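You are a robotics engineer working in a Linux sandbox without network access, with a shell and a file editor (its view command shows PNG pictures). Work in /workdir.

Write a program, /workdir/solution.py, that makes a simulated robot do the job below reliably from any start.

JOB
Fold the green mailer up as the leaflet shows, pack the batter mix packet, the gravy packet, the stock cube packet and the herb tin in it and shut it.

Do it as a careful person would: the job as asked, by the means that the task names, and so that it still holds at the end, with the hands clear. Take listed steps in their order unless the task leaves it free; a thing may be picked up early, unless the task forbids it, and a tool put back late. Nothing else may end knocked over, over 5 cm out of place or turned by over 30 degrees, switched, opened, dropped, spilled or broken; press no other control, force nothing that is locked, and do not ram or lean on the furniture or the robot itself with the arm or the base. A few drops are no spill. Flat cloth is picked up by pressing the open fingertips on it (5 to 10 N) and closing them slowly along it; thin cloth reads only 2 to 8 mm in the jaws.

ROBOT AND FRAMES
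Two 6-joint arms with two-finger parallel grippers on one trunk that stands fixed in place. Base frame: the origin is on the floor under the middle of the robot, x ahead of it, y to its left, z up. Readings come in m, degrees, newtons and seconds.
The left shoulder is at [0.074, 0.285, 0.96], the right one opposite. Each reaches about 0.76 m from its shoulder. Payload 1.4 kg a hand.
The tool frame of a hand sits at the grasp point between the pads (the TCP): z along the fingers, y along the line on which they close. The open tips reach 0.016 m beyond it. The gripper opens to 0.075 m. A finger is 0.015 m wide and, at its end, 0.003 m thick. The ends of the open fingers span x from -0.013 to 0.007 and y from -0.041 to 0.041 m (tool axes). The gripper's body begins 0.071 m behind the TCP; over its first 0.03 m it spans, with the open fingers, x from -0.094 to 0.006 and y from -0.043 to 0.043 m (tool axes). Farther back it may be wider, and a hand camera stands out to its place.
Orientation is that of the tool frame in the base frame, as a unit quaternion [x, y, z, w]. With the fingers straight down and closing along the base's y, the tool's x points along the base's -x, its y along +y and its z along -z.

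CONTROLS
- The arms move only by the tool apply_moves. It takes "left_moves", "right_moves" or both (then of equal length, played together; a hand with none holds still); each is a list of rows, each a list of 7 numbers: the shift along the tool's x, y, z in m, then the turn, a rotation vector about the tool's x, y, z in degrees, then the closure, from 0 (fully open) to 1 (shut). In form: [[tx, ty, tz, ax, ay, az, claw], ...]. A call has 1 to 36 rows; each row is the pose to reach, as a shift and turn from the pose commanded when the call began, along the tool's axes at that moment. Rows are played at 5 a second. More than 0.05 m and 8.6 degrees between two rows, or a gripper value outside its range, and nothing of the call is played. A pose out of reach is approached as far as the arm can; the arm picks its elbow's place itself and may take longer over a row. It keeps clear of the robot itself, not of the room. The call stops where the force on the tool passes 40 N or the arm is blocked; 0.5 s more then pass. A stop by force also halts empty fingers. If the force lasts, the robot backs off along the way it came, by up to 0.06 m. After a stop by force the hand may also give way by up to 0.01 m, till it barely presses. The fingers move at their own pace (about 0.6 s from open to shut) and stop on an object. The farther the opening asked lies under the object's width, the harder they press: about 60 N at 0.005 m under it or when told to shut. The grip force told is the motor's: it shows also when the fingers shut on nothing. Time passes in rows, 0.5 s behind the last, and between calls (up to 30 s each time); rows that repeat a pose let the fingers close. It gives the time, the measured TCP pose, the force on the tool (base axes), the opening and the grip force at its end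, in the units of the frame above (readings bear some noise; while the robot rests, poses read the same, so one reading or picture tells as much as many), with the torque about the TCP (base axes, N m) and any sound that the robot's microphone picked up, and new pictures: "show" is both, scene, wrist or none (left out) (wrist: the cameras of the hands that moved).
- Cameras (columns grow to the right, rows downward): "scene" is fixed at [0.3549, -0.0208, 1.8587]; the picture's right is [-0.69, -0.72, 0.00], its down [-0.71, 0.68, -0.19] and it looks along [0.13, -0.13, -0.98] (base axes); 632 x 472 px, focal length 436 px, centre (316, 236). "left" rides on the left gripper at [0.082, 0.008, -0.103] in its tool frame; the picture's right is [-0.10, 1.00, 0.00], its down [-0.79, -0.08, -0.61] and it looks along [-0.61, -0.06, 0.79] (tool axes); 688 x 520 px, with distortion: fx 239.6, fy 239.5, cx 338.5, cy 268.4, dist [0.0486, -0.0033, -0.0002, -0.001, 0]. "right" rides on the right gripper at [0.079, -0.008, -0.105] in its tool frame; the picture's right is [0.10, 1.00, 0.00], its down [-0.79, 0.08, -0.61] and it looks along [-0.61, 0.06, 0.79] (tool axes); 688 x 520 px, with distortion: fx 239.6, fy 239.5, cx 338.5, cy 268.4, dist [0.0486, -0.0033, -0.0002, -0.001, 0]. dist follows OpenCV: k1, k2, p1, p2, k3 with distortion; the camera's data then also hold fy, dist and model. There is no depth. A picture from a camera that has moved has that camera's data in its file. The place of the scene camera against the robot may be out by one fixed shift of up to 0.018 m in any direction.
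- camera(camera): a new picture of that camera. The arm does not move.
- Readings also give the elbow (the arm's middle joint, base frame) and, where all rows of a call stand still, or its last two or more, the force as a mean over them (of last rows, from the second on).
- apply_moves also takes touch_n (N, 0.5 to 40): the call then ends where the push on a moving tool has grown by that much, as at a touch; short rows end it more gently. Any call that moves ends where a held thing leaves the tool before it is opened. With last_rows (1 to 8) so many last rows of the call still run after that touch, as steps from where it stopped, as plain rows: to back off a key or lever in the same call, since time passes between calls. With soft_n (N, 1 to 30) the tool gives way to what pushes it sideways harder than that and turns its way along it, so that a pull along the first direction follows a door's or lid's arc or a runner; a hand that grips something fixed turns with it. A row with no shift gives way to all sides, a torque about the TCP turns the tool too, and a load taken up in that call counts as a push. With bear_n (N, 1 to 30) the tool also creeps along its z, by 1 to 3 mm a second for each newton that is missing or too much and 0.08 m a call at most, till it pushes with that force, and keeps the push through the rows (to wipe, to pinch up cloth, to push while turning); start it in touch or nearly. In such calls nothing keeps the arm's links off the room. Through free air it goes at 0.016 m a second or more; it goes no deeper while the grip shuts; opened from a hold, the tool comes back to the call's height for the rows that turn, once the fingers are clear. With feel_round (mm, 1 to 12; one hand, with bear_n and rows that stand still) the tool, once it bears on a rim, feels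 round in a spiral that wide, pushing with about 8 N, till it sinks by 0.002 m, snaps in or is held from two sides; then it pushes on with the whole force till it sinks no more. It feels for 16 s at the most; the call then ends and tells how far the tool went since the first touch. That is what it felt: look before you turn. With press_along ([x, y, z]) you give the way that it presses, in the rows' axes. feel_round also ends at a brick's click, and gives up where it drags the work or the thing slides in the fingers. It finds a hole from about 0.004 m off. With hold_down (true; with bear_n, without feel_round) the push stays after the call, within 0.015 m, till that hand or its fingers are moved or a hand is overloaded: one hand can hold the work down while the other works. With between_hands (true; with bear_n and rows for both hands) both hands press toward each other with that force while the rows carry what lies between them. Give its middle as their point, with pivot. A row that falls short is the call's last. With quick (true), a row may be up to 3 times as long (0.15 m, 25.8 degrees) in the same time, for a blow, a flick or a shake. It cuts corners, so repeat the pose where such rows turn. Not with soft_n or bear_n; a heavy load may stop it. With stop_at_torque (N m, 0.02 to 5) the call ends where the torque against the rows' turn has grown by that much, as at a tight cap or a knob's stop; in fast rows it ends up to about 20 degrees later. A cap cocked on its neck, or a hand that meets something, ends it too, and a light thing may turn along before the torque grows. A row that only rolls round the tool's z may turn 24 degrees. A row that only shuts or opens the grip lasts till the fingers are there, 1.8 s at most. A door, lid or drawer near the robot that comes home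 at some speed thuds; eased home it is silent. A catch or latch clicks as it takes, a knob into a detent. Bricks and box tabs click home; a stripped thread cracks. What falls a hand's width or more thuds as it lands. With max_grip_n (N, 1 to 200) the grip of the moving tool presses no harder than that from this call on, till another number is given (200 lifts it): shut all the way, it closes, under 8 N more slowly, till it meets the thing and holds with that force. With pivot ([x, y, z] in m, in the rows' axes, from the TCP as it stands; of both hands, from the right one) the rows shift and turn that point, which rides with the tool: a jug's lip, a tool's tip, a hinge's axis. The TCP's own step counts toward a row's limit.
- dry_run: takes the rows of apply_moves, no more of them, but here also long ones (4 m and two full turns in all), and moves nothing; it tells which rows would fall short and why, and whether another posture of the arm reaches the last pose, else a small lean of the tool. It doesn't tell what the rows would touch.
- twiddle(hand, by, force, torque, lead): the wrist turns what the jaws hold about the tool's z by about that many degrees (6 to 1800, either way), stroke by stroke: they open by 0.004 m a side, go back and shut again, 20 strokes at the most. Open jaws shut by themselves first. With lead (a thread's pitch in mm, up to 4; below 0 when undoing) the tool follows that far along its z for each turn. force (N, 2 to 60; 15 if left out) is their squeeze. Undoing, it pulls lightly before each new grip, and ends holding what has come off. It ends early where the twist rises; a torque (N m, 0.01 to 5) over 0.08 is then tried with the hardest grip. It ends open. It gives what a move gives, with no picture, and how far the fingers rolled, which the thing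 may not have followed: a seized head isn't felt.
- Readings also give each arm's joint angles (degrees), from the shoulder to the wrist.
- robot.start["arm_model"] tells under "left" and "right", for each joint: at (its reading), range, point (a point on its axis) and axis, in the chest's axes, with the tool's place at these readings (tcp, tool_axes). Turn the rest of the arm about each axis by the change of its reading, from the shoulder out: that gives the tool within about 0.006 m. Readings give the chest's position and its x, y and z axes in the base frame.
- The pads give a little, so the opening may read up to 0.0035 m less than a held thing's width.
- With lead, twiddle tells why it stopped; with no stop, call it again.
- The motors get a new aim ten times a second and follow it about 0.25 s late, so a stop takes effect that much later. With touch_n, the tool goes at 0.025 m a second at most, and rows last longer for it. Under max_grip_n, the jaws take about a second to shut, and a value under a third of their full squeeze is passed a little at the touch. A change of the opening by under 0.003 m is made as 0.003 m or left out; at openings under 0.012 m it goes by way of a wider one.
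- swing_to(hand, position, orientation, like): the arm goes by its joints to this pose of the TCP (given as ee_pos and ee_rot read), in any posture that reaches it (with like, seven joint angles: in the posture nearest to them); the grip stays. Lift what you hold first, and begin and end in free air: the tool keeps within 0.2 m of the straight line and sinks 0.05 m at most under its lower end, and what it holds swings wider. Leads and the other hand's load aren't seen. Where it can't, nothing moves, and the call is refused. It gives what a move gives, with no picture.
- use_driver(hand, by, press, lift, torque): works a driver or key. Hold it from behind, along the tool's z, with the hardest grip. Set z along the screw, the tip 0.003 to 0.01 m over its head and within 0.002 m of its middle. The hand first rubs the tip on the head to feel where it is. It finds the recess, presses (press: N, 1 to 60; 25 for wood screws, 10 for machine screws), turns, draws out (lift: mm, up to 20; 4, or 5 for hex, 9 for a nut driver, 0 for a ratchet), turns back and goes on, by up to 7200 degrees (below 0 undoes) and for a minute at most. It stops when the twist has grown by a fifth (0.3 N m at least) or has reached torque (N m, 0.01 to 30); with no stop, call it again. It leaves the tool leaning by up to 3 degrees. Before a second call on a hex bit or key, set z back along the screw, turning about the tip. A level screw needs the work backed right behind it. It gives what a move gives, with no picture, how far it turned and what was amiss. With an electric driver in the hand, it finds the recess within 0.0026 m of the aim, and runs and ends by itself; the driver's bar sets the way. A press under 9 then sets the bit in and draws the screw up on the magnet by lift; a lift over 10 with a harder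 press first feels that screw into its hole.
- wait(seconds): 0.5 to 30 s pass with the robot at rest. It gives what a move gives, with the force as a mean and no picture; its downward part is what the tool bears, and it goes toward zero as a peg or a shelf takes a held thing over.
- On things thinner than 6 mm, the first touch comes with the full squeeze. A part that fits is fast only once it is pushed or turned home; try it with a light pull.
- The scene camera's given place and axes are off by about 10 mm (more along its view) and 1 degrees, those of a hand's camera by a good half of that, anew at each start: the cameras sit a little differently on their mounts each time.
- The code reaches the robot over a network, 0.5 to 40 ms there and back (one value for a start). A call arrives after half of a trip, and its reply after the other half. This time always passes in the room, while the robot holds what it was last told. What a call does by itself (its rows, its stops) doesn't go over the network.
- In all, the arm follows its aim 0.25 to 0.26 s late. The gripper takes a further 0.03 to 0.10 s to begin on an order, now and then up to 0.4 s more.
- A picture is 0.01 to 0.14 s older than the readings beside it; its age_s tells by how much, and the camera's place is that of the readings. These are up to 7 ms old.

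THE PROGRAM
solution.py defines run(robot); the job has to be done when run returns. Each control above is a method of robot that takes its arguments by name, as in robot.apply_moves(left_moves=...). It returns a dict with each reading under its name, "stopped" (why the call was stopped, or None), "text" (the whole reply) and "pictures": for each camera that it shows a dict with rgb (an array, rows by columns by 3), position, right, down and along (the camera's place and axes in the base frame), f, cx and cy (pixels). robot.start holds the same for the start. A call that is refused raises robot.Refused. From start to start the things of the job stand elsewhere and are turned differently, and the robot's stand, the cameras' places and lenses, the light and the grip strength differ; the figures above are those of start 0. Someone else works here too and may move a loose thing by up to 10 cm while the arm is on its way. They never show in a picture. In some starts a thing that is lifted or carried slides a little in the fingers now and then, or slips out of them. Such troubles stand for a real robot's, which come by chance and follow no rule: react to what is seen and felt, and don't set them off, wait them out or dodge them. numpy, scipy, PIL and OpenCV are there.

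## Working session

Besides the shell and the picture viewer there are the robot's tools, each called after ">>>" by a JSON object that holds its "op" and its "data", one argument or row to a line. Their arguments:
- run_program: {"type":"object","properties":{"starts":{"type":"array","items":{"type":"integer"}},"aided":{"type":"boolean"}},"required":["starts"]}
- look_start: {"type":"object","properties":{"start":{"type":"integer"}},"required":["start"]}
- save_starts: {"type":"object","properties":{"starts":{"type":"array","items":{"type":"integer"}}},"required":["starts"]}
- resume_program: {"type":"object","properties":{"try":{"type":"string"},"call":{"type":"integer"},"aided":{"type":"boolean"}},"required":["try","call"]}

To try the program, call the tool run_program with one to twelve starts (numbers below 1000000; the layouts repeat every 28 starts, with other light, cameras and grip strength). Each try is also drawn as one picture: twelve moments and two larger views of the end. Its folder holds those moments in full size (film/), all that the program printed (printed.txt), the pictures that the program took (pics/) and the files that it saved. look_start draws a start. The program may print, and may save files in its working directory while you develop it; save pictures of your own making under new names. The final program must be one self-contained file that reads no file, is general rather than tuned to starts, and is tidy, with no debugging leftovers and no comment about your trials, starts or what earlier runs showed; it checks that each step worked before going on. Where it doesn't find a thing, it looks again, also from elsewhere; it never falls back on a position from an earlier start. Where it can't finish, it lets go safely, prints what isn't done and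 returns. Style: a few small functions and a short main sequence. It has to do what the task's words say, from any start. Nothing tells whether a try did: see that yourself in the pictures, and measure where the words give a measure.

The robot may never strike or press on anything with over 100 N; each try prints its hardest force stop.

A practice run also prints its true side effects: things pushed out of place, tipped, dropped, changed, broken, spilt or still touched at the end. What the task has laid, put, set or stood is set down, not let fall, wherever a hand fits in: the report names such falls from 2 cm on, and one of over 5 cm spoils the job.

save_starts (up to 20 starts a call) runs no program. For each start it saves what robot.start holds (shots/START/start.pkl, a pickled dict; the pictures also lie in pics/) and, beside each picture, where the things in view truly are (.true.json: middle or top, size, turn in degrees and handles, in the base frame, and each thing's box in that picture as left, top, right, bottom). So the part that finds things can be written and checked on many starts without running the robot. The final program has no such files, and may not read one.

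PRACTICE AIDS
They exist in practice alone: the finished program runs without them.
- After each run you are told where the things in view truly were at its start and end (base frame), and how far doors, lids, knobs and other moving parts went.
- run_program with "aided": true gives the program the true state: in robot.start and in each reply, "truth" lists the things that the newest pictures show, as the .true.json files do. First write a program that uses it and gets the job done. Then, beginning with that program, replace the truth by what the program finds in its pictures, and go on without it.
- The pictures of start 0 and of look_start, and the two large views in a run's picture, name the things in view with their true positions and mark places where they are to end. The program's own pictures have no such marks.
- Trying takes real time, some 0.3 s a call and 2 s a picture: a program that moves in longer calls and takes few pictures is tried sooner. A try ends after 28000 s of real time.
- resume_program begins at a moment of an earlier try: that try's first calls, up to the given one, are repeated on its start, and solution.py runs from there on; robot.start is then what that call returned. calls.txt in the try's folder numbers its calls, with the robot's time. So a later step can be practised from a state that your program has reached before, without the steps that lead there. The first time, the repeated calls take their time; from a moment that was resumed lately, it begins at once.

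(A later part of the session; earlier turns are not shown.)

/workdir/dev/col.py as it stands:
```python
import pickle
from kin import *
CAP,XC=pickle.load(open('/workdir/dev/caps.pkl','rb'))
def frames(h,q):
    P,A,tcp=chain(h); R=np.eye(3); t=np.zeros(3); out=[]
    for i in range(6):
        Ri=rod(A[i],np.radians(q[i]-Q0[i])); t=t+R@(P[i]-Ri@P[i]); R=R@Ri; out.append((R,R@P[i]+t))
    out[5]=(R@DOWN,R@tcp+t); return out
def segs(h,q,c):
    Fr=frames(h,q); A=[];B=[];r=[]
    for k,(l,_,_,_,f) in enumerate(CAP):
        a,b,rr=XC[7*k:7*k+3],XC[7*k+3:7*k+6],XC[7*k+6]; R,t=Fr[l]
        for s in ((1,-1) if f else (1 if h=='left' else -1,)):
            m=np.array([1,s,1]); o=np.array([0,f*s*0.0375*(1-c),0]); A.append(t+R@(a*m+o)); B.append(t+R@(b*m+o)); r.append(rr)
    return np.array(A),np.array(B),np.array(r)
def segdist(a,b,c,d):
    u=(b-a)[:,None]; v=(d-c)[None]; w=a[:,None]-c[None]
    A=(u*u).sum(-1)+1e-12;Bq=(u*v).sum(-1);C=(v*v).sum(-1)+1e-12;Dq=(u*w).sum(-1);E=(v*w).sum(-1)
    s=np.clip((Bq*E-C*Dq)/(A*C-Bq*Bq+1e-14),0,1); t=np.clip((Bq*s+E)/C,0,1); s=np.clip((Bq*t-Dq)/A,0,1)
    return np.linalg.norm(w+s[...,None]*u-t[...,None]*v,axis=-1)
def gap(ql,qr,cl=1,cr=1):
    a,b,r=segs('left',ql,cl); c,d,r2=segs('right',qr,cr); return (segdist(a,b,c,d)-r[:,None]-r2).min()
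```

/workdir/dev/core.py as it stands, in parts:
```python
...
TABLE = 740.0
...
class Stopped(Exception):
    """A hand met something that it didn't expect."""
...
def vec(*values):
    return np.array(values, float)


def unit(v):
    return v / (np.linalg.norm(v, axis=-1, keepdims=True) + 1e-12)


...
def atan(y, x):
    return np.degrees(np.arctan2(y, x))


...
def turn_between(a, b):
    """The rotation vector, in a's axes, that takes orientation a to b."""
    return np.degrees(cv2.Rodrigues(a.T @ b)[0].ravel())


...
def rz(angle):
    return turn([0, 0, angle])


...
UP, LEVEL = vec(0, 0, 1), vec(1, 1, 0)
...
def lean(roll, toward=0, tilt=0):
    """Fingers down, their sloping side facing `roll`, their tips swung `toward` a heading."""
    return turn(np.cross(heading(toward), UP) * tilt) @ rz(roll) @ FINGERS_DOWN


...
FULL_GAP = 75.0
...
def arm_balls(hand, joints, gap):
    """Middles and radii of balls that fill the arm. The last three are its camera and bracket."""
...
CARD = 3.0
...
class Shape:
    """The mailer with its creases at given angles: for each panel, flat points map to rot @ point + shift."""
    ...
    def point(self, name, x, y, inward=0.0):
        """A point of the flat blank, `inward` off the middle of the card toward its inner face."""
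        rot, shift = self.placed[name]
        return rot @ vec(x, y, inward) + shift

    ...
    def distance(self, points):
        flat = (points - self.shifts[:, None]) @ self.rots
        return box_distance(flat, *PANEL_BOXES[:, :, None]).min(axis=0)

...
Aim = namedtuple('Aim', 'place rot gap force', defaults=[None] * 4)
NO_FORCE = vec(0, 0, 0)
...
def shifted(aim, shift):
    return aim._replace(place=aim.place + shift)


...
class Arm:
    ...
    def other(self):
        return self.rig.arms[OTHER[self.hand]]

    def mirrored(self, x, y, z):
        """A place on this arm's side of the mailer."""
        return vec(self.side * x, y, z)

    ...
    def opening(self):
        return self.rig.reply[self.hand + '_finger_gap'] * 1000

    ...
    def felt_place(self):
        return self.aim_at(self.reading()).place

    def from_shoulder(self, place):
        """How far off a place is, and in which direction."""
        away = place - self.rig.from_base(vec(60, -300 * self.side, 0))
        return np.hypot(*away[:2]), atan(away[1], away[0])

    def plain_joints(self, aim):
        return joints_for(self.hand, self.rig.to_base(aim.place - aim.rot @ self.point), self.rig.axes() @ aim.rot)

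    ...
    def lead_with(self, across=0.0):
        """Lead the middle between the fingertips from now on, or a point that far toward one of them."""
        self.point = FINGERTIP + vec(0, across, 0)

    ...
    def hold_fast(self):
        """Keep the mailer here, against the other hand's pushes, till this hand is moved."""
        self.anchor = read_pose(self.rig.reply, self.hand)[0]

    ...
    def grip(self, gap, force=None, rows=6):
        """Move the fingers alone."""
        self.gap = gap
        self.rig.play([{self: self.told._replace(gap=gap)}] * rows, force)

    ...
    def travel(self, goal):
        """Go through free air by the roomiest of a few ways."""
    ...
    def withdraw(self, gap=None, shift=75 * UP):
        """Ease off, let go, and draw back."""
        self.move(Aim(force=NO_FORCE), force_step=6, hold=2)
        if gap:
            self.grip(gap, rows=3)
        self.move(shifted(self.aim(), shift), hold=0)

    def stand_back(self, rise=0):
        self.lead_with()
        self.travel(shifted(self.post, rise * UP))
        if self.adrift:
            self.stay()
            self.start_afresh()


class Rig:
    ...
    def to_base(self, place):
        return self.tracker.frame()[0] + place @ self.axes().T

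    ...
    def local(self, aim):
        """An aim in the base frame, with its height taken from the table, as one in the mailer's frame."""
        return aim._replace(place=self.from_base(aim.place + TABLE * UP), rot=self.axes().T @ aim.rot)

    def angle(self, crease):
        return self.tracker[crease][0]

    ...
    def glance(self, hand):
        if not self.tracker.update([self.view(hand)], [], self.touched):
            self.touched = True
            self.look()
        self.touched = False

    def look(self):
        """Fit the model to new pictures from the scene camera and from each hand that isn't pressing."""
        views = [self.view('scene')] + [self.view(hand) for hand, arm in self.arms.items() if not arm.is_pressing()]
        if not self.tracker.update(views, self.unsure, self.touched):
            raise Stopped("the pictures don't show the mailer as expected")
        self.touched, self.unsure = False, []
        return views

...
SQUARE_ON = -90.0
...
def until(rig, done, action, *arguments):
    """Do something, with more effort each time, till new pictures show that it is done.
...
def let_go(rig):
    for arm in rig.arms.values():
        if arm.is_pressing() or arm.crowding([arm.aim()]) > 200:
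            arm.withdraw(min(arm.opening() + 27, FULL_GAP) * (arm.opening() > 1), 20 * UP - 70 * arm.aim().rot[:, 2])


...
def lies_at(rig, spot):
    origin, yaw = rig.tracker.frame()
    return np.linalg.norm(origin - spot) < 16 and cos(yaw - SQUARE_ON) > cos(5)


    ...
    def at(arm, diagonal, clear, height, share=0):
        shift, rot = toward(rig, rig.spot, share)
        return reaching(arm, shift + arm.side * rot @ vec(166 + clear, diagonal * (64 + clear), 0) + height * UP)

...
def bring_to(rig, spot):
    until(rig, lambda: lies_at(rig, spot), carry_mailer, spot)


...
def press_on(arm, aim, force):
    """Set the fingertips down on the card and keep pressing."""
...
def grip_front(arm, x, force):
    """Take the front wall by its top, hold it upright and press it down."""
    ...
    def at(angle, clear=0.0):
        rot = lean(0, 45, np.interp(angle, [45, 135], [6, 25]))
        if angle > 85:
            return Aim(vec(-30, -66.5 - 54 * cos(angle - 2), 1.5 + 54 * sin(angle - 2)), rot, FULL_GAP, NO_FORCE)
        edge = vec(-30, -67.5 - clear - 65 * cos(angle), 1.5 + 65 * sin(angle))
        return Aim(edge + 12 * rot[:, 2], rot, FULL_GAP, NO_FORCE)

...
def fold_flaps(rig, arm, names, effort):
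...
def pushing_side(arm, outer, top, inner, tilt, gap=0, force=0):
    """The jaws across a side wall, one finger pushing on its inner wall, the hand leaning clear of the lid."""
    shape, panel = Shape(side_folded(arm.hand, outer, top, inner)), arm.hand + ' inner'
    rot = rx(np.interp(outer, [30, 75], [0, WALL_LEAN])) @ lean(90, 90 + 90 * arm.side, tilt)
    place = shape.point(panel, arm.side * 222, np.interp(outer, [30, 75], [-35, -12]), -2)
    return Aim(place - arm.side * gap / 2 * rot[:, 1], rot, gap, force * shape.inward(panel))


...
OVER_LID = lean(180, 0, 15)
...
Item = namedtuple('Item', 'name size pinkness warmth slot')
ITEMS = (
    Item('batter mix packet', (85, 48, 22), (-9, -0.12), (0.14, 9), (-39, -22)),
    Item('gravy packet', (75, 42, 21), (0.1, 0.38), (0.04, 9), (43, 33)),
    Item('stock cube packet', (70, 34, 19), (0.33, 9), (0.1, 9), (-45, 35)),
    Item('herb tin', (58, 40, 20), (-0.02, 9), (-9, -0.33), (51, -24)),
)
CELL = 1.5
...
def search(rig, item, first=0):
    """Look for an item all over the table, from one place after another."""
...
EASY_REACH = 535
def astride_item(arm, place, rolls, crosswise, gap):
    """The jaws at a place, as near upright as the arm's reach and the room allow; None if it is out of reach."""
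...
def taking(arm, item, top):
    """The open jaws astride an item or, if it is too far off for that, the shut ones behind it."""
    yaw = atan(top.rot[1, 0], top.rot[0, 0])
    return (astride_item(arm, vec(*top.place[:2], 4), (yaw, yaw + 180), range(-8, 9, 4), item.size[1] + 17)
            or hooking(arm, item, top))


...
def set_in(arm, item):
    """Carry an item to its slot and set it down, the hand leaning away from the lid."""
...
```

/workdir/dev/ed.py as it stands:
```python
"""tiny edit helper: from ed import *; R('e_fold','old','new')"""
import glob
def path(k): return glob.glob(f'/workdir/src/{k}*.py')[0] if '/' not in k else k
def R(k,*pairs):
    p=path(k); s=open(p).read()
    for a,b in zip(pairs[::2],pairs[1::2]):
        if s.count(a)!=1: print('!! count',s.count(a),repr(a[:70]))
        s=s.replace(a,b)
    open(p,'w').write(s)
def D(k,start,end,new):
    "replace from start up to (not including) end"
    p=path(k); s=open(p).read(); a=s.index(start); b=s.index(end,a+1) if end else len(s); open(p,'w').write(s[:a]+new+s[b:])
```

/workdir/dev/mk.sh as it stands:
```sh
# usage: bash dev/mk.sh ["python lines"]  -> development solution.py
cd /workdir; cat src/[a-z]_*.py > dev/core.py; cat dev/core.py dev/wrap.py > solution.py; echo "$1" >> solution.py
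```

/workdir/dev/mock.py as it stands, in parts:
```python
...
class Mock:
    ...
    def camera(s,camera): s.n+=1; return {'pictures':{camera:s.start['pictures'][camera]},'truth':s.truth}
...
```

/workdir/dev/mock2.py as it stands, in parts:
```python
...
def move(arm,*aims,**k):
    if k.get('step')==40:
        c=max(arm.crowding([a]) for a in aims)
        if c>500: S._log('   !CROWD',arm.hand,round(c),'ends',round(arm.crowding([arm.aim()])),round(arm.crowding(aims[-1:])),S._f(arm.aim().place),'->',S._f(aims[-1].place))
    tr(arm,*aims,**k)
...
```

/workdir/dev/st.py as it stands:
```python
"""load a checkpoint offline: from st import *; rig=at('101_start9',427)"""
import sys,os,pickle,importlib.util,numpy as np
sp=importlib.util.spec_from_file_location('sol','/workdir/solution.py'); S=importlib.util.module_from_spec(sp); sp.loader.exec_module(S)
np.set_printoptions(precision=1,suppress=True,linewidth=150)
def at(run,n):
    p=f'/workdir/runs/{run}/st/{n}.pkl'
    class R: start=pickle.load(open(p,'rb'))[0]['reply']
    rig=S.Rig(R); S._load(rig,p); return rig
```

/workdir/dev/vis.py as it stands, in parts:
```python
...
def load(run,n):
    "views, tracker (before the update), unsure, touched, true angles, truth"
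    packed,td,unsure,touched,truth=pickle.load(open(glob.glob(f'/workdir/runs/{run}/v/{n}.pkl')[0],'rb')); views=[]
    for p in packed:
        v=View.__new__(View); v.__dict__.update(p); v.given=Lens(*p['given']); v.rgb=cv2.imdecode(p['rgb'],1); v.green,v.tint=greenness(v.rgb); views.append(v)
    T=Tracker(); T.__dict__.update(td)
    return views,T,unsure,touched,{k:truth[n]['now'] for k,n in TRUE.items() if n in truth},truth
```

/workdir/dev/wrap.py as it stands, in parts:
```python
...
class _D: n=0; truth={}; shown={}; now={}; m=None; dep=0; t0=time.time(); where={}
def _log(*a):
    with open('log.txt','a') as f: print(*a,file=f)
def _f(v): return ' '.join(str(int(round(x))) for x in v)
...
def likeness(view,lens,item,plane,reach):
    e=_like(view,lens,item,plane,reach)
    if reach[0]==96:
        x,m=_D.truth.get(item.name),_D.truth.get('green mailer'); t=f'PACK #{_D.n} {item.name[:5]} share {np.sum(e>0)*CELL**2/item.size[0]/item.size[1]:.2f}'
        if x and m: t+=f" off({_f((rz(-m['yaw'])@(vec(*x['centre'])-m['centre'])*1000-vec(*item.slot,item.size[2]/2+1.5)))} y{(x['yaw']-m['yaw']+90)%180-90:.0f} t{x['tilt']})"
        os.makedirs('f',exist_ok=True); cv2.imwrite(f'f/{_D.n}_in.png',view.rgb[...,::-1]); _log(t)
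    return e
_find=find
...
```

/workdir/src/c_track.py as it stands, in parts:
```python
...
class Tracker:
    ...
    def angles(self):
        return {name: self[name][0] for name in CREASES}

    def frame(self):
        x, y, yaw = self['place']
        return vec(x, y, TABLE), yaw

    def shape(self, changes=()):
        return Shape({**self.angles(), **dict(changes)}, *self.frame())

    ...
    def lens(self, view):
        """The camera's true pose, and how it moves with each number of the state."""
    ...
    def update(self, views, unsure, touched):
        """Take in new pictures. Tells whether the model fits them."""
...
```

View /workdir/view/a.png

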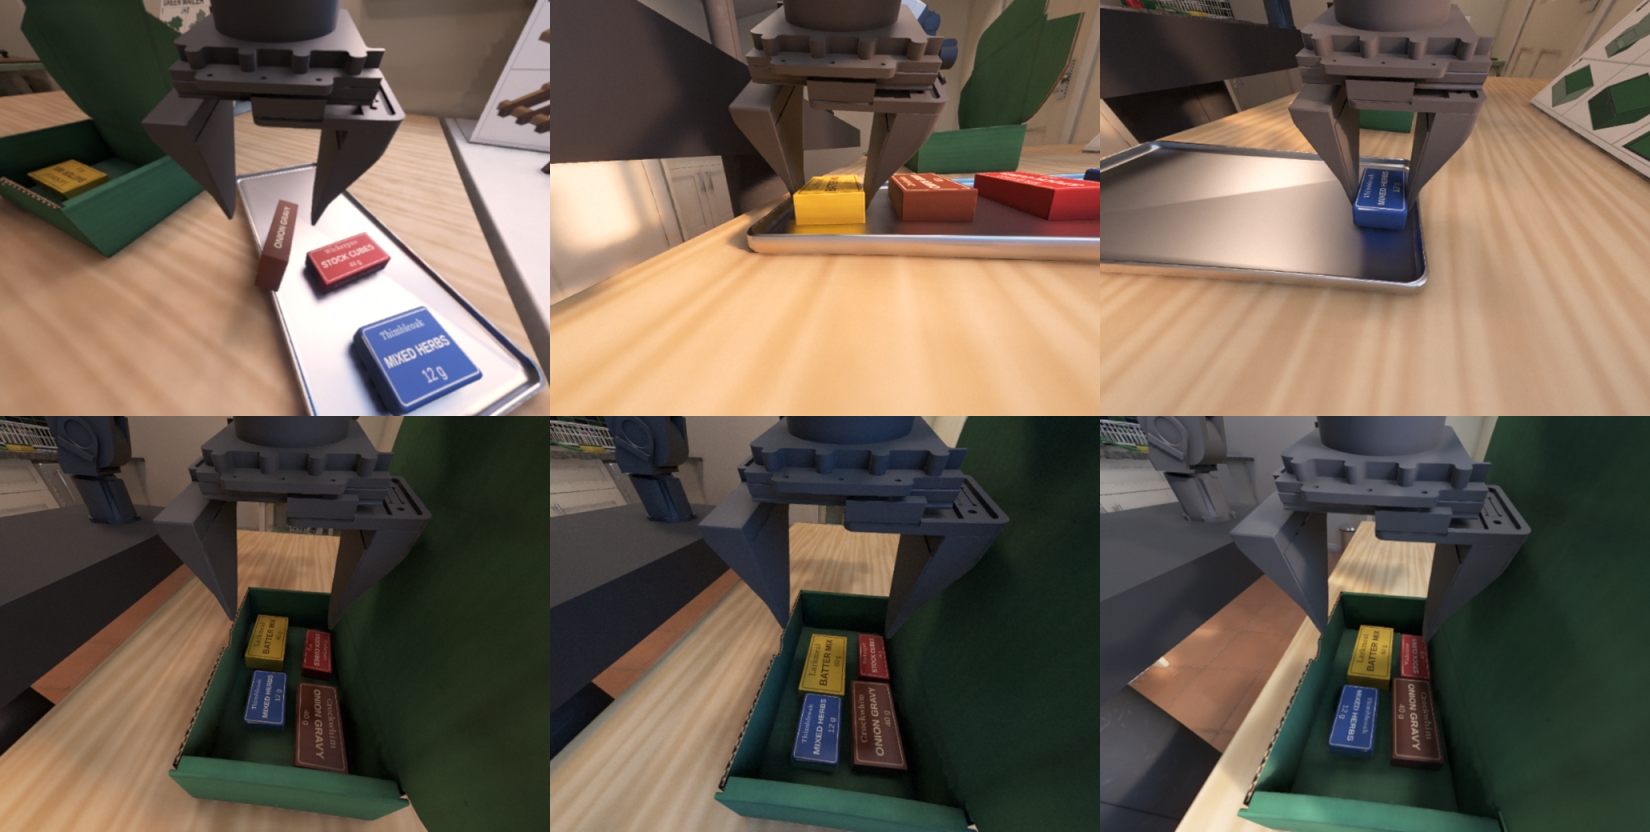

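```bash
cd /workdir/dev; python3 - <<'E'
from ed import *
R('d','''                orders = [{**wanted, **row} for row in orders]
''','''                orders = [{**wanted, **row} for row in orders]
                self.left.adrift = self.right.adrift = True
''','''self.clicks, self.taken = None, None, Counter(), set()''','''self.clicks, self.handled = None, None, Counter(), {}''')
R('c','((0, 0), (55, 3), (55, 50))','((0, 0), (26, 0), (55, 3), (55, 50))')
R('e','''    arm.move(at(start, -175), at(start), step=18, track=3)
''','''    arm.move(at(start, -175), at(start), step=8, track=3)
''',"max(rig.angle('back') - 18, 6)","max(rig.angle('back') - 17, 8)",
"arm.side * 130, 178, 3.5","arm.side * 121, 194, 3.5",
"    arm.move(at(start, 13), step=15, hold=0)\n","    arm.move(at(start, 13), step=15, track=3)\n",
"arm.mirrored(60, -10, 30)","arm.mirrored(70, -10, 25)","arm.mirrored(70, 0, 20)","arm.mirrored(80, 0, 15)",
"# where a finger pushes each flap, and how the tool leans at first and at last","# where a finger pushes each flap, how far, and how the tool leans at first and at last",
"((-149, -90.5), lean","((-149, -90.5), 154, lean","((149, -90.5), lean","((149, -90.5), 154, lean",
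"((-149, 88), lean","((-149, 88), 154, lean","((149, 88), lean","((149, 88), 163, lean",
"((-136, 195), lean","((-136, 195), 157, lean","((136, 195), lean","((136, 195), 162, lean",
"(spot, first_lean, last_lean)","(spot, farthest, first_lean, last_lean)",
"    start, top = rig.angle(name), (158 if 'wing' in name else 152) + 3 * effort\n","    start = rig.angle(name)\n",
"np.linspace(start - 4, top, 12)","np.linspace(start - 4, farthest + 3 * effort, 12)",
'''}


def fold_flap(''','''}
EARS, FOLDED_IN = ('back ear', 'front ear'), 83


def fold_flap(''',
'''    under = pushing_side(arm, 4.5, 0, 0, 50)
''','''    under = pushing_side(arm, 4.5, 0, 0, 50)
    fold_in(rig, arm, EARS)
''',
'''    arm.rig.unsure.append(arm.hand + ' outer')
''','''    arm.rig.unsure.append(arm.hand + ' outer')
''',
'''    until(rig, lambda: rig.angle('tuck') > 35, crease_tuck)
    arm, start, resting = rig.left, rig.angle('tuck'), rig.angle('back') + rig.angle('lid') - 90
''','''    until(rig, lambda: rig.angle('tuck') > 35, crease_tuck)
    arm, start, resting = rig.left, rig.angle('tuck'), rig.angle('back') + rig.angle('lid') - 90
    if resting > 66 and resting + start > 165:
        press_on(arm, Aim(rig.shape().point('lid', 0, 245, -2), OVER_LID, 0), 18)
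        return arm.withdraw()
''')
D('e','def fold_flaps(','\n\n# ---------------------------------------------------------------- the side walls','''def fold_flaps(rig, arm, names, effort):
    let_go(rig)
    grip_front(arm.other, 80 if arm.side > 0 else 72, 9)
    arm.other.hold_fast()
    rig.unsure += {arm.other.hand + ' front ear'} - rig.tracker.locked
    for name in names:
        if rig.angle(name) < FOLDED_IN:
            fold_flap(arm, name, effort)
    arm.other.withdraw(gap=30)


def fold_in(rig, arm, flaps):
    names = [f'{arm.hand} {flap}' for flap in flaps]
    until(rig, lambda: min(map(rig.angle, names)) >= FOLDED_IN, fold_flaps, arm, names)


def fold_on_both_sides(rig, flaps):
    for arm in (rig.right, rig.left):
        bring_to(rig, rig.spot)
        fold_in(rig, arm, flaps)
''')
R('g',"fold_on_both_sides(rig, 'back ear', 'front ear')","fold_on_both_sides(rig, EARS)","fold_on_both_sides(rig, 'wing')","fold_on_both_sides(rig, ['wing'])")
E
grep -n "taken" *.py ../src/*.py | grep -v "^core"; cat mock2.py | head -70
```

```text
../src/d_rig.py:222:        """An aim in the base frame, with its height taken from the table, as one in the mailer's frame."""
../src/e_fold.py:75:    taken = grid[votes > 0]
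../src/e_fold.py:77:    return min(spots, key=lambda spot: np.sum(Shape({}, spot, SQUARE_ON).distance(taken) < 28)
../src/f_pack.py:150:    arm.rig.taken.add(item.name)
../src/f_pack.py:204:    if item.name not in rig.taken:
"""offline kinematic check of the dev solution.py: python3 dev/mock2.py START"""
import sys,os,pickle,importlib.util,numpy as np
from scipy.spatial.transform import Rotation as Rot
sp=importlib.util.spec_from_file_location('sol','/workdir/solution.py'); S=importlib.util.module_from_spec(sp); sp.loader.exec_module(S)
class Mock:
    class Refused(Exception): pass
    def __init__(s,st):
        s.start=pickle.load(open(f'/workdir/shots/{st}/start.pkl','rb'))
        if S.RESUME: s.start.update(pickle.load(open(S.RESUME,'rb'))[0]['reply']); s.start.pop('truth',0); s.start.pop('heard',0)
        s.P={h:S.read_pose(s.start,h) for h in S.SIDE}; s.c={h:0 for h in s.P}; s.t=0; s.n=0; s.pics=0
    def reply(s):
        r=dict(s.start); r['clock']=s.t; r['text']=''
        for h,(p,R) in s.P.items(): r[h+'_ee_pos']=list(p/1000); r[h+'_ee_rot']=list(Rot.from_matrix(R).as_quat()); r[h+'_finger_gap']=0.075*(1-s.c[h])
        return r
    def apply_moves(s,**kw):
        s.n+=1
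        for h in s.P:
            rows=kw.get(h+'_moves')
            if rows is None: continue
            assert 1<=len(rows)<=36; p0,R0=s.P[h]; n=len(rows); worst=99
            for row in rows:
                p,R=p0+R0@np.array(row[:3])*1000,R0@S.turn(row[3:6])
                if np.linalg.norm(p-s.P[h][0])>50 or np.linalg.norm(S.turn_between(R,s.P[h][1]))>8.6: S._log('ROW TOO LONG',h)
                assert 0<=row[6]<=1; s.P[h]=(p,R); s.c[h]=row[6]
                m,r=S.arm_balls(h,S.joints_for(h,p,R),75*(1-row[6])); worst=min(worst,(S.box_distance(m,*S.TRUNK)-r)[6:].min())
            if worst<5: S._log('   !TRUNK',h,round(worst))
        s.t+=0.5+0.2*n; return s.reply()
    def wait(s,seconds): s.n+=1; s.t+=seconds; return s.reply()
def look(rig):
    m.pics+=3; rig.touched,rig.unsure=False,[]; rig.clicks.update(left=2,right=2); return [S.View('scene',m.start['pictures']['scene'],m.start)]
def glance(rig,h): m.pics+=1
S.Rig.look,S.Rig.glance=look,glance
tr=S.Arm.move
def move(arm,*aims,**k):
    if k.get('step')==40:
        c=max(arm.crowding([a]) for a in aims)
        if c>500: S._log('   !CROWD',arm.hand,round(c),'ends',round(arm.crowding([arm.aim()])),round(arm.crowding(aims[-1:])),S._f(arm.aim().place),'->',S._f(aims[-1].place))
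    tr(arm,*aims,**k)
S.Arm.move=move
os.makedirs('/tmp/mock',exist_ok=True); os.chdir('/tmp/mock')
if os.path.exists('log.txt'): os.remove('log.txt')
m=Mock(int(sys.argv[1])); S.run(m); print('mock done',m.n,'calls',m.pics,'pictures',round(m.t),'s')
```

```bash
cd /workdir/dev; python3 - <<'E'
from ed import *
R('f',"CELL = 1.5\n","CELL = 1.5\nTop = namedtuple('Top', 'place rot size', defaults=[np.eye(3), None])\n",
"def stencil(item, yaw, eye):","def stencil(size, yaw, eye):","Plus on the item's top","Plus on an item's top",
"* item.size[:2] / 2 @ rz(-yaw)[:2, :2]","* size[:2] / 2 @ rz(-yaw)[:2, :2]",
"2 * item.size[2] / (eye[2] + 2 * item.size[2])","2 * size[2] / (eye[2] + 2 * size[2])",
"(item.size[quarters % 2] / 2 + 11) - 5 * UP","(top.size[quarters % 2] / 2 + 11) - 5 * UP",
"def hooking(arm, item, top)","def hooking(arm, top)")
D('f','def find(','LOOKOUTS =','''def fit_top(view, lens, item, top, reach):
    """Move and turn an item's top, within reach, to where it suits the picture best. Gives its score too."""
    for reach, yaws in ((reach, range(-90, 90, 10)), ((24, 24), range(-14, 15))):
        evidence, fits = likeness(view, lens, item, top, vec(*reach) + 70 * CELL), []
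        for yaw in yaws:
            weights = stencil(top.size, yaw, (lens.eye - top.place) @ top.rot)
            _, score, _, cell = cv2.minMaxLoc(cv2.matchTemplate(evidence, weights, cv2.TM_CCORR))
            fits.append((score, yaw, cell))
        score, yaw, cell = max(fits)
        top = Top(top.place + top.rot[:, :2] @ (vec(*cell) * CELL - reach), top.rot @ rz(yaw), top.size)
    return score, top


def find(rig, view, item, near, reach):
    """The top of an item that lies flat or stands on its long edge, if the picture shows it near a place."""
    length, width, height = item.size
    (flat, lying), (on_edge, standing) = (
        fit_top(view, rig.lens(view), item, Top(vec(*near.place[:2], size[2] + 3), near.rot, size), reach)
        for size in (item.size, (length, height, width)))
    return standing if on_edge > max(flat + 0.17, 0.68) and flat < 0.7 else lying if flat > 0.55 else None


''')
D('f','def taking(',None,'''def taking(arm, top):
    """The open jaws astride an item or, if it is too far off for that, the shut ones behind it."""
    yaw = atan(top.rot[1, 0], top.rot[0, 0])
    place = vec(*top.place[:2], max(top.size[2] - 26, 4))
    return astride_item(arm, place, (yaw, yaw + 180), (-14, -8, -4, 0, 4, 8), max(top.size[1], 34) + 17) or hooking(arm, top)


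def close_in(rig, item, top):
    """Go over an item till the hand's camera shows it right below. Gives its top and the aim that takes it."""
    for _ in range(4):
        aim = taking(rig.right, top)
        rig.right.travel(shifted(aim, 25 * UP - (60 if is_inside(top) else 40) * aim.rot[:, 2]))
        last, top = top, find(rig, rig.view('right'), item, top, (150, 150))
        if not top:
            break
        if np.linalg.norm(top.place - last.place) < 10 and abs(turn_between(last.rot, top.rot)[2]) < 8:
            return top, Aim(aim.place + top.place - last.place, top.rot @ last.rot.T @ aim.rot, aim.gap)
    raise Stopped(f"the {item.name} isn't where it was seen")


def lower(arm, aim):
    """Go down along the fingers till they touch, or what they hold does. Gives their height."""
    arm.move(shifted(aim, 10 * UP - 28 * aim.rot[:, 2]), step=15, track=2, hold=3)
    arm.move(aim, Aim(force=-UP), step=6, track=2, most=1)
    return arm.felt_place()[2]


def draw_nearer(arm, aim):
    way = min(arm.from_shoulder(aim.place)[0] - EASY_REACH, 90) * unit(aim.rot[:, 2] * [-1, -1, 0])
    lower(arm, aim)
    arm.move(Aim(force=-2.5 * UP), Aim(aim.place + way), step=8, track=3, most=2)
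    arm.withdraw()


def pick_up(arm, item, top, aim):
    """Take an item by its sides. If the jaws stay too wide, they hold the tray's rim too, and go again above that."""
    height = lower(arm, aim)
    arm.move(Aim(vec(*aim.place[:2], height + 2), force=NO_FORCE), keep=True)
    arm.grip(0, 12)
    if arm.opening() > top.size[1] + 2:
        arm.grip(aim.gap, rows=3)
        arm.move(Aim(vec(*aim.place[:2], min(height + 11, top.size[2] - 2))), track=2, hold=3)
        arm.grip(0)
    if not item.size[2] - 5 < arm.opening() < item.size[1] + 3:
        raise Stopped(f'the jaws missed the {item.name}')
    arm.rig.set_in[item] = False
    arm.move(shifted(arm.aim(), -95 * aim.rot[:, 2] if is_inside(top) else 55 * UP), step=15)


def set_down(arm, aim):
    """Lower what the jaws hold, and let go if it rests on something low. Tells whether it was set down."""
    if lower(arm, aim) > 48 or arm.opening() < 10:
        return False
    arm.withdraw(arm.opening() + 10, -100 * aim.rot[:, 2])
    return True


def carry_in(arm, item):
    """Carry an item to its slot and set it down, the hand leaning away from the lid."""
    slot = vec(*item.slot, CARD + 1)
    aim = astride_item(arm, slot, [180], [-14 * (slot[1] > 0)], 0) or Aim(slot, lean(180, 150, 30), 0)
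    for goal in (Aim(vec(min(arm.aim().place[0], 190), -10, 110), aim.rot, 0), shifted(aim, 10 * UP - 100 * aim.rot[:, 2])):
        arm.travel(goal)
        if arm.opening() < 10:
            return False
    return set_down(arm, aim)


def packing_spot(rig, aim):
    """The place nearest the right arm at which the mailer leaves that arm room for an aim."""
    middles, radii = map(np.concatenate, zip(*(arm_balls('right', rig.right.plain_joints(shifted(aim, rise * UP)), aim.gap)
                                               for rise in (0, 60))))
    return max((vec(rig.spot[0], y, TABLE) for y in range(65, 210, 20)),
               key=lambda spot: min(32, *Shape(rig.tracker.angles(), spot, SQUARE_ON).distance(middles) - radii))


def look_inside(rig):
    rig.right.travel(Aim(vec(10, -10, 115), lean(180, 175, 14), FULL_GAP))
    return rig.glance('right')


def is_inside(top):
    return all(abs(top.place[:2]) < (100, 66))


def reach_for(rig, item, effort):
    """Find an item, bring it and the mailer within reach, and go over it."""
    top = item in rig.set_in and find(rig, look_inside(rig), item, Top(UP), (75, 51))
    if top and is_inside(top):
        return close_in(rig, item, top)
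    for _ in range(4):
        top = search(rig, item, effort)
        spot = packing_spot(rig, taking(rig.right, top))
        if not lies_at(rig, spot) or not rig.set_in:
            bring_to(rig, spot)
            look_inside(rig)
            top = search(rig, item, effort)
        top, aim = close_in(rig, item, top)
        if aim.gap:
            return top, aim
        draw_nearer(rig.right, aim)
    raise Stopped(f'the {item.name} is out of reach')


def pack_item(rig, item, effort):
    """Take an item to its slot. If it can't be set down there, put it back."""
    arm, (top, aim) = rig.right, reach_for(rig, item, effort)
    pick_up(arm, item, top, aim)
    try:
        rig.set_in[item] = carry_in(arm, item)
    finally:
        if arm.gap == 0 and arm.opening() > 10:
            arm.move(Aim(vec(*arm.aim().place[:2], 115), force=NO_FORCE))
            arm.travel(Aim(vec(*aim.place[:2], 115), aim.rot, 0))
            set_down(arm, aim._replace(gap=0))
    if not rig.set_in[item]:
        raise Stopped(f"the {item.name} didn't get to its place")


def is_packed(rig, item):
    """Whether an item was set down in the mailer, and lies clear of where the wings and the tuck flap come down."""
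    if not rig.set_in.get(item):
        return False
    view = look_inside(rig)
    top = find(rig, view, item, Top(UP), (75, 51))
    if top:
        half = abs(top.rot) @ top.size / 2
        return abs(top.place[0]) + half[0] < 91 and -58 < top.place[1] - half[1] < 50
    inside = likeness(view, rig.lens(view), item, Top(24 * UP), (96, 63))
    return np.sum(inside > 0) * CELL ** 2 > 0.35 * item.size[0] * item.size[1]


def pack(rig):
    """Pack first what is easy to reach, and at the end see that none has been pushed aside."""
    def remoteness(item):
        aim = taking(rig.right, search(rig, item))
        return 0 if aim.gap else rig.right.from_shoulder(aim.place)[0]

    for item in [*sorted(ITEMS, key=remoteness), *ITEMS]:
        until(rig, lambda: is_packed(rig, item), pack_item, item)
    rig.right.stand_back()
''')
R('f',"rig.local(Aim(vec(500, -60, 24), np.eye(3)))","rig.local(Top(vec(500, -60, 0)))",
'''    Item('batter mix packet', (85, 48, 22), (-9, -0.12), (0.14, 9), (-39, -22)),
''','',"    Item('herb tin'","    Item('batter mix packet', (85, 48, 22), (-9, -0.12), (0.14, 9), (-37, -22)),\n    Item('herb tin'","(43, 33)","(42, 33)","(-45, 35)","(-44, 35)","(51, -24)","(50, -24)")
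R('d','self.handled','self.set_in','''        if not self.tracker.update([self.view(hand)], [], self.touched):
            self.touched = True
            self.look()
        self.touched = False
''','''        view = self.view(hand)
        if not self.tracker.update([view], [], self.touched):
            self.touched = True
            self.look()
        self.touched = False
        return view
''')
D('/workdir/dev/wrap.py','_like=likeness','RESUME=STOP=None','''_find,_fit,_packed=find,fit_top,is_packed
def is_packed(rig,item):
    r=_packed(rig,item); x,m=_D.truth.get(item.name),_D.truth.get('green mailer'); t=f'PACK #{_D.n} {item.name[:5]} {r}'
    if x and m: t+=f" true({_f(rz(-m['yaw'])@(vec(*x['centre'])-m['centre'])*1000)} y{(x['yaw']-m['yaw']+90)%180-90:.0f} t{x['tilt']})"
    if item in rig.set_in: _log(t)
    return r
def fit_top(*a): r=_fit(*a); _D.sc.append(r[0]); return r
def find(rig,view,item,plane,reach):
    _D.sc=[]; top=_find(rig,view,item,plane,reach)
    t=f'#{_D.n} FIND {view.camera[0]} {item.name[:5]} '+'/'.join(f'{x:.2f}' for x in _D.sc); x=_D.truth.get(item.name)
    if top:
        yaw=atan(top.rot[1,0],top.rot[0,0]); t+=f' at({_f(top.place)} {yaw:.0f})'
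        if x: t+=f" err({_f(rig.to_base(top.place)[:2]-1000*vec(*x['centre'][:2]))} {(yaw+rig.tracker.frame()[1]-x['yaw']+90)%180-90:.0f})"
    os.makedirs('f',exist_ok=True); cv2.imwrite(f'f/{_D.n}_{item.name[:4]}.png',view.rgb[...,::-1])
    pickle.dump(({k:(tuple(x) if k=='given' else x) for k,x in view.__dict__.items() if k not in('green','tint','rgb')},tuple(rig.lens(view)),tuple(plane),reach),open(f'f/{_D.n}_{item.name[:4]}.pkl','wb'))
    _log(t); return top
''')
R('/workdir/dev/wrap.py',"own['reply']=","own['set_in']={tuple(k):x for k,x in rig.set_in.items()}; own['reply']=")
E
bash mk.sh; python3 - <<'E'
from st import *
for run,n in (('122_start68',331),('122_start59',306)):
    rig=at(run,n)
    for arm in rig.arms.values():
        arm.lead_with()
        for B in (75,86):
            for x,y in((130,178),(121,194)):
                a=S.Aim(rig.shape({'back':B,arm.hand+' wing':0}).point(arm.hand+' wing',arm.side*x,y,3.5-26),S.lean(90,90+80*arm.side,42),0)
                print(run,arm.hand,B,a.place,arm.plain_joints(a))
E
```

```text
122_start68 left 75 [-130.   116.1  104.2] [-25.2  65.8  40.5  85.   49.3 -27. ]
122_start68 left 75 [-121.   119.9  119.7] [-24.1  65.1  38.3  86.9  49.1 -25.6]
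122_start68 left 86 [-130.    95.6  111.8] [-26.2  58.5  53.   80.6  49.5 -28.3]
122_start68 left 86 [-121.    96.4  127.7] [-25.2  56.5  53.1  81.7  49.3 -26.9]
122_start68 right 75 [130.  116.1 104.2] [33.2 75.1 24.1 50.4 59.6 39.3]
122_start68 right 75 [121.  119.9 119.7] [33.8 78.6 -8.2 78.8 59.9 39.9]
122_start68 right 86 [130.   95.6 111.8] [34.3 63.9 44.6 40.5 60.1 40.4]
122_start68 right 86 [121.   96.4 127.7] [35.1 66.  36.9 45.7 60.5 41.1]
122_start59 left 75 [-130.   117.5  103. ] [-21.7  45.8  78.1  61.7  48.3 -18.4]
122_start59 left 75 [-121.   121.8  118.4] [-20.4  44.7  76.4  63.4  48.2 -16.7]
122_start59 left 86 [-130.    97.2  110.9] [-22.5  41.1  84.6  60.6  48.4 -19.5]
122_start59 left 86 [-121.    98.5  126.8] [-21.3  39.2  83.9  62.1  48.3 -17.8]
122_start59 right 75 [130.  117.5 103. ] [29.8 58.1 57.2 37.8 56.5 32.6]
122_start59 right 75 [121.  121.8 118.4] [30.5 59.7 50.7 42.3 56.8 33.4]
122_start59 right 86 [130.   97.2 110.9] [30.7 52.2 66.6 33.8 56.9 33.6]
122_start59 right 86 [121.   98.5 126.8] [31.6 52.4 62.5 37.1 57.3 34.5]
```

```bash
cd /workdir/dev; python3 - <<'E'
from ed import *
R('e',"3.5 - way * (13 + clear)","2 - way * (14.5 + clear)")
E
bash mk.sh "STOP=r'^(?!slide|lift_front|pack).* 3\$|fold_side.* 2'"; python3 -m pyflakes core.py 2>&1 | head; python3 - <<'E'
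from st import *
import vis,time,json
rig=at('122_start65',648); print(rig.__dict__.keys())
views,T,unsure,touched,true,truth=vis.load('122_start65',645)
v=views[2]
S._log=print
import os; os.chdir('/tmp')
for item in S.ITEMS:
    t=time.time(); top=S.find(rig,v,item,S.Top(S.UP),(75,51)); print(time.time()-t, top and S.is_inside(top), top and S.taking(rig.right,top).place)
t=time.time(); S.find(rig,views[0],item,rig.local(S.Top(S.vec(500,-60,0))),(300,480)); print(time.time()-t)
E
```

```text
python3.13: No module named pyflakes
dict_keys(['robot', 'reply', 'tracker', 'touched', 'unsure', 'spot', 'listening_to', 'clicks', 'set_in', 'arms', 'left', 'right', 'taken'])
#648 FIND r gravy 0.21/0.24
0.13792991638183594 None None
#648 FIND r stock 0.97/0.93 at(-44 34 22 -3) err(6 -12 1)
0.1350846290588379 True [-43.5  34.5   4. ]
#648 FIND r batte 0.88/0.89 at(-63 -33 25 8) err(6 -5 8)
0.13288450241088867 True [-63. -33.   4.]
#648 FIND r herb  0.24/0.36
0.1335434913635254 None None
#648 FIND s herb  0.95/0.81 at(30 -28 23 1) err(-1 -11 -1)
0.31557440757751465
```

>>> {"op": "run_program", "data": {
  "starts": [59,65,66,68,72,74,85,86,88,101,109,111],
  "aided": true
}}

```text
start 59: the program ran to its end; ended at 1187 s after 876 calls; force stops 0; side effects: none; picture: runs/123_start59/film.png
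truly, at the start (base frame, m): green mailer middle [0.414, 0.246, 0.741], turned -85.0 degrees; batter mix packet middle [0.499, -0.105, 0.755], turned -40.0 degrees; green mailer inside top [0.418, 0.246, 0.743], turned -85.0 degrees; gravy packet middle [0.448, -0.158, 0.754], turned -46.0 degrees; stock cube packet middle [0.397, -0.212, 0.753], turned -41.0 degrees; herb tin middle [0.347, -0.266, 0.754], turned -47.0 degrees; green mailer front wall middle [0.315, 0.237, 0.741], turned to 0.0 degrees (shut 90.0, open 0.0); green mailer right outer wall middle [0.426, 0.106, 0.741], turned to 0.0 degrees (shut 90.0, open 0.0); green mailer right front ear middle [0.328, 0.103, 0.741], turned to -0.0 degrees (shut 90.0, open 0.0); green mailer right wall top middle [0.43, 0.07, 0.741], turned to 0.0 degrees (shut 90.0, open 0.0); green mailer back wall middle [0.512, 0.255, 0.741], turned to -0.0 degrees (shut 90.0, open 0.0); green mailer right back ear middle [0.523, 0.12, 0.741], turned to 0.0 degrees (shut 90.0, open 0.0); green mailer right inner wall middle [0.433, 0.035, 0.741], turned to 0.0 degrees (shut 90.0, open 0.0); small steel tray middle [0.425, -0.183, 0.746], turned -44.0 degrees; green mailer left front ear middle [0.304, 0.371, 0.741], turned to -0.0 degrees (shut 90.0, open 0.0); green mailer left outer wall middle [0.401, 0.386, 0.741], turned to 0.0 degrees (shut 90.0, open 0.0)
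truly, at the end (base frame, m): green mailer left wall top middle [0.371, 0.311, 0.807], turned to 81.2 degrees (shut 90.0, open 0.0); green mailer left outer wall middle [0.371, 0.315, 0.774], turned to 89.6 degrees (shut 90.0, open 0.0); green mailer left lid wing middle [0.371, 0.303, 0.78], turned to 91.6 degrees (shut 90.0, open 0.0); green mailer left inner wall middle [0.372, 0.308, 0.776], turned to 98.1 degrees (shut 90.0, open 0.0); green mailer right wall top middle [0.377, 0.101, 0.807], turned to 82.7 degrees (shut 90.0, open 0.0); green mailer right outer wall middle [0.377, 0.098, 0.774], turned to 89.6 degrees (shut 90.0, open 0.0); green mailer right inner wall middle [0.377, 0.105, 0.775], turned to 96.6 degrees (shut 90.0, open 0.0); green mailer right lid wing middle [0.377, 0.109, 0.78], turned to 89.1 degrees (shut 90.0, open 0.0); green mailer lid middle [0.375, 0.206, 0.804], turned to 90.8 degrees (shut 90.0, open 0.0); green mailer tuck flap middle [0.31, 0.205, 0.773], turned to 88.8 degrees (shut 90.0, open 0.0); green mailer front wall middle [0.307, 0.204, 0.774], turned to 89.2 degrees (shut 90.0, open 0.0); small steel tray middle [0.425, -0.183, 0.746], turned -43.0 degrees; green mailer back wall middle [0.44, 0.208, 0.774], turned to 91.2 degrees (shut 90.0, open 0.0)
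truly, parts that move: green mailer front wall turns from 90 (shut) to 0 (open) degrees: 0 at the start, 0 to 154.5 on the way, 89.2 at the end; green mailer right outer wall turns from 90 (shut) to 0 (open) degrees: 0 at the start, 0 to 90.4 on the way, 89.6 at the end; green mailer right front ear turns from 90 (shut) to 0 (open) degrees: -0 at the start, -54.7 to 160.3 on the way, 89.6 at the end; green mailer right wall top turns from 90 (shut) to 0 (open) degrees: 0 at the start, -0.1 to 98.3 on the way, 82.7 at the end; green mailer back wall turns from 90 (shut) to 0 (open) degrees: -0 at the start, -0.1 to 152 on the way, 91.2 at the end; green mailer right back ear turns from 90 (shut) to 0 (open) degrees: 0 at the start, -41.3 to 156.8 on the way, 89.9 at the end; green mailer right inner wall turns from 90 (shut) to 0 (open) degrees: 0 at the start, -0.1 to 99.7 on the way, 96.6 at the end; green mailer left front ear turns from 90 (shut) to 0 (open) degrees: -0 at the start, -56.7 to 157.2 on the way, 89.6 at the end
== #876 END t=1187 real=2023

start 65: the program ran to its end; ended at 1098 s after 820 calls; force stops 0; side effects: none; picture: runs/123_start65/film.png
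truly, at the start (base frame, m): green mailer middle [0.304, 0.133, 0.741], turned -74.0 degrees; batter mix packet middle [0.22, -0.234, 0.755], turned 101.0 degrees; green mailer inside top [0.307, 0.134, 0.743], turned -74.0 degrees; gravy packet middle [0.293, -0.224, 0.754], turned 96.0 degrees; stock cube packet middle [0.366, -0.213, 0.753], turned 100.0 degrees; herb tin middle [0.44, -0.202, 0.754], turned 95.0 degrees; green mailer right front ear middle [0.248, -0.024, 0.741], turned to -0.0 degrees (shut 90.0, open 0.0); green mailer right outer wall middle [0.343, -0.003, 0.741], turned to 0.0 degrees (shut 90.0, open 0.0); green mailer front wall middle [0.209, 0.105, 0.741], turned to 0.0 degrees (shut 90.0, open 0.0); green mailer right wall top middle [0.353, -0.037, 0.741], turned to 0.0 degrees (shut 90.0, open 0.0); small steel tray middle [0.327, -0.219, 0.746], turned 98.0 degrees; green mailer right inner wall middle [0.363, -0.071, 0.741], turned to 0.0 degrees (shut 90.0, open 0.0); green mailer right back ear middle [0.435, 0.031, 0.741], turned to 0.0 degrees (shut 90.0, open 0.0); green mailer back wall middle [0.399, 0.161, 0.741], turned to -0.0 degrees (shut 90.0, open 0.0); green mailer left front ear middle [0.172, 0.234, 0.741], turned to -0.0 degrees (shut 90.0, open 0.0); green mailer left outer wall middle [0.264, 0.268, 0.741], turned to 0.0 degrees (shut 90.0, open 0.0)
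truly, at the end (base frame, m): green mailer left wall top middle [0.374, 0.304, 0.807], turned to 81.0 degrees (shut 90.0, open 0.0); green mailer left outer wall middle [0.374, 0.307, 0.774], turned to 89.6 degrees (shut 90.0, open 0.0); green mailer left lid wing middle [0.374, 0.295, 0.78], turned to 91.7 degrees (shut 90.0, open 0.0); green mailer left inner wall middle [0.374, 0.3, 0.776], turned to 98.3 degrees (shut 90.0, open 0.0); green mailer right wall top middle [0.386, 0.094, 0.807], turned to 82.0 degrees (shut 90.0, open 0.0); green mailer right outer wall middle [0.387, 0.091, 0.774], turned to 89.6 degrees (shut 90.0, open 0.0); green mailer right inner wall middle [0.386, 0.098, 0.775], turned to 97.3 degrees (shut 90.0, open 0.0); green mailer right lid wing middle [0.386, 0.103, 0.78], turned to 90.6 degrees (shut 90.0, open 0.0); green mailer lid middle [0.381, 0.199, 0.804], turned to 90.8 degrees (shut 90.0, open 0.0); small steel tray middle [0.327, -0.219, 0.746], turned 98.0 degrees; green mailer tuck flap middle [0.316, 0.195, 0.773], turned to 88.8 degrees (shut 90.0, open 0.0); green mailer front wall middle [0.313, 0.195, 0.774], turned to 89.2 degrees (shut 90.0, open 0.0); green mailer back wall middle [0.446, 0.203, 0.774], turned to 91.2 degrees (shut 90.0, open 0.0)
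truly, parts that move: green mailer right front ear turns from 90 (shut) to 0 (open) degrees: -0 at the start, -56.4 to 160.3 on the way, 89.7 at the end; green mailer right outer wall turns from 90 (shut) to 0 (open) degrees: 0 at the start, -0.1 to 90.4 on the way, 89.6 at the end; green mailer front wall turns from 90 (shut) to 0 (open) degrees: 0 at the start, 0 to 154.5 on the way, 89.2 at the end; green mailer right wall top turns from 90 (shut) to 0 (open) degrees: 0 at the start, -0.2 to 98.2 on the way, 82 at the end; green mailer right inner wall turns from 90 (shut) to 0 (open) degrees: 0 at the start, -0.1 to 100.4 on the way, 97.3 at the end; green mailer right back ear turns from 90 (shut) to 0 (open) degrees: 0 at the start, -40.6 to 158.9 on the way, 90 at the end; green mailer back wall turns from 90 (shut) to 0 (open) degrees: -0 at the start, -0.1 to 151.8 on the way, 91.2 at the end; green mailer left front ear turns from 90 (shut) to 0 (open) degrees: -0 at the start, -56.4 to 154.9 on the way, 89.6 at the end
== #820 END t=1098 real=1983

start 66: the program ran to its end; ended at 852 s after 629 calls; force stops 1, the hardest at 44 N; side effects: kit box flap is still touched; picture: runs/123_start66/film.png
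truly, at the start (base frame, m): green mailer middle [0.368, 0.188, 0.741], turned -89.0 degrees; batter mix packet middle [0.471, -0.13, 0.755], turned 116.0 degrees; green mailer inside top [0.372, 0.188, 0.743], turned -89.0 degrees; gravy packet middle [0.539, -0.101, 0.754], turned 111.0 degrees; stock cube packet middle [0.608, -0.073, 0.753], turned 115.0 degrees; herb tin middle [0.676, -0.045, 0.754], turned 110.0 degrees; green mailer front wall middle [0.269, 0.186, 0.741], turned to 0.0 degrees (shut 90.0, open 0.0); green mailer right front ear middle [0.273, 0.051, 0.741], turned to -0.0 degrees (shut 90.0, open 0.0); green mailer right outer wall middle [0.371, 0.047, 0.741], turned to 0.0 degrees (shut 90.0, open 0.0); green mailer right wall top middle [0.371, 0.011, 0.741], turned to 0.0 degrees (shut 90.0, open 0.0); green mailer right inner wall middle [0.372, -0.024, 0.741], turned to 0.0 degrees (shut 90.0, open 0.0); green mailer back wall middle [0.467, 0.19, 0.741], turned to -0.0 degrees (shut 90.0, open 0.0); green mailer right back ear middle [0.468, 0.055, 0.741], turned to 0.0 degrees (shut 90.0, open 0.0); green mailer left front ear middle [0.268, 0.321, 0.741], turned to -0.0 degrees (shut 90.0, open 0.0); green mailer left outer wall middle [0.365, 0.329, 0.741], turned to 0.0 degrees (shut 90.0, open 0.0); pot stand frame middle [0.555, -0.565, 0.749], turned -90.0 degrees
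truly, at the end (base frame, m): green mailer middle [0.354, 0.306, 0.75], turned -97.0 degrees; batter mix packet middle [0.47, -0.133, 0.755], turned 115.0 degrees; green mailer inside top [0.358, 0.305, 0.751], turned -97.0 degrees; gravy packet middle [0.389, 0.281, 0.757], turned -94.0 degrees; stock cube packet middle [0.606, -0.073, 0.753], turned 114.0 degrees; herb tin middle [0.675, -0.045, 0.754], turned 109.0 degrees; green mailer lid middle [0.438, 0.295, 0.87], turned to -1.3 degrees (shut 90.0, open 0.0); green mailer tuck flap middle [0.452, 0.293, 0.963], turned to 0.1 degrees (shut 90.0, open 0.0); green mailer right lid wing middle [0.423, 0.175, 0.871], turned to -1.5 degrees (shut 90.0, open 0.0); green mailer right wall top middle [0.349, 0.2, 0.815], turned to 80.8 degrees (shut 90.0, open 0.0); green mailer right inner wall middle [0.346, 0.205, 0.784], turned to 98.5 degrees (shut 90.0, open 0.0); green mailer right outer wall middle [0.345, 0.198, 0.782], turned to 89.6 degrees (shut 90.0, open 0.0); green mailer back wall middle [0.424, 0.297, 0.774], turned to 90.0 degrees (shut 90.0, open 0.0); green mailer right front ear middle [0.309, 0.206, 0.786], turned to 89.6 degrees (shut 90.0, open 0.0); green mailer front wall middle [0.293, 0.314, 0.79], turned to 89.6 degrees (shut 90.0, open 0.0); green mailer left wall top middle [0.376, 0.409, 0.815], turned to 80.8 degrees (shut 90.0, open 0.0)
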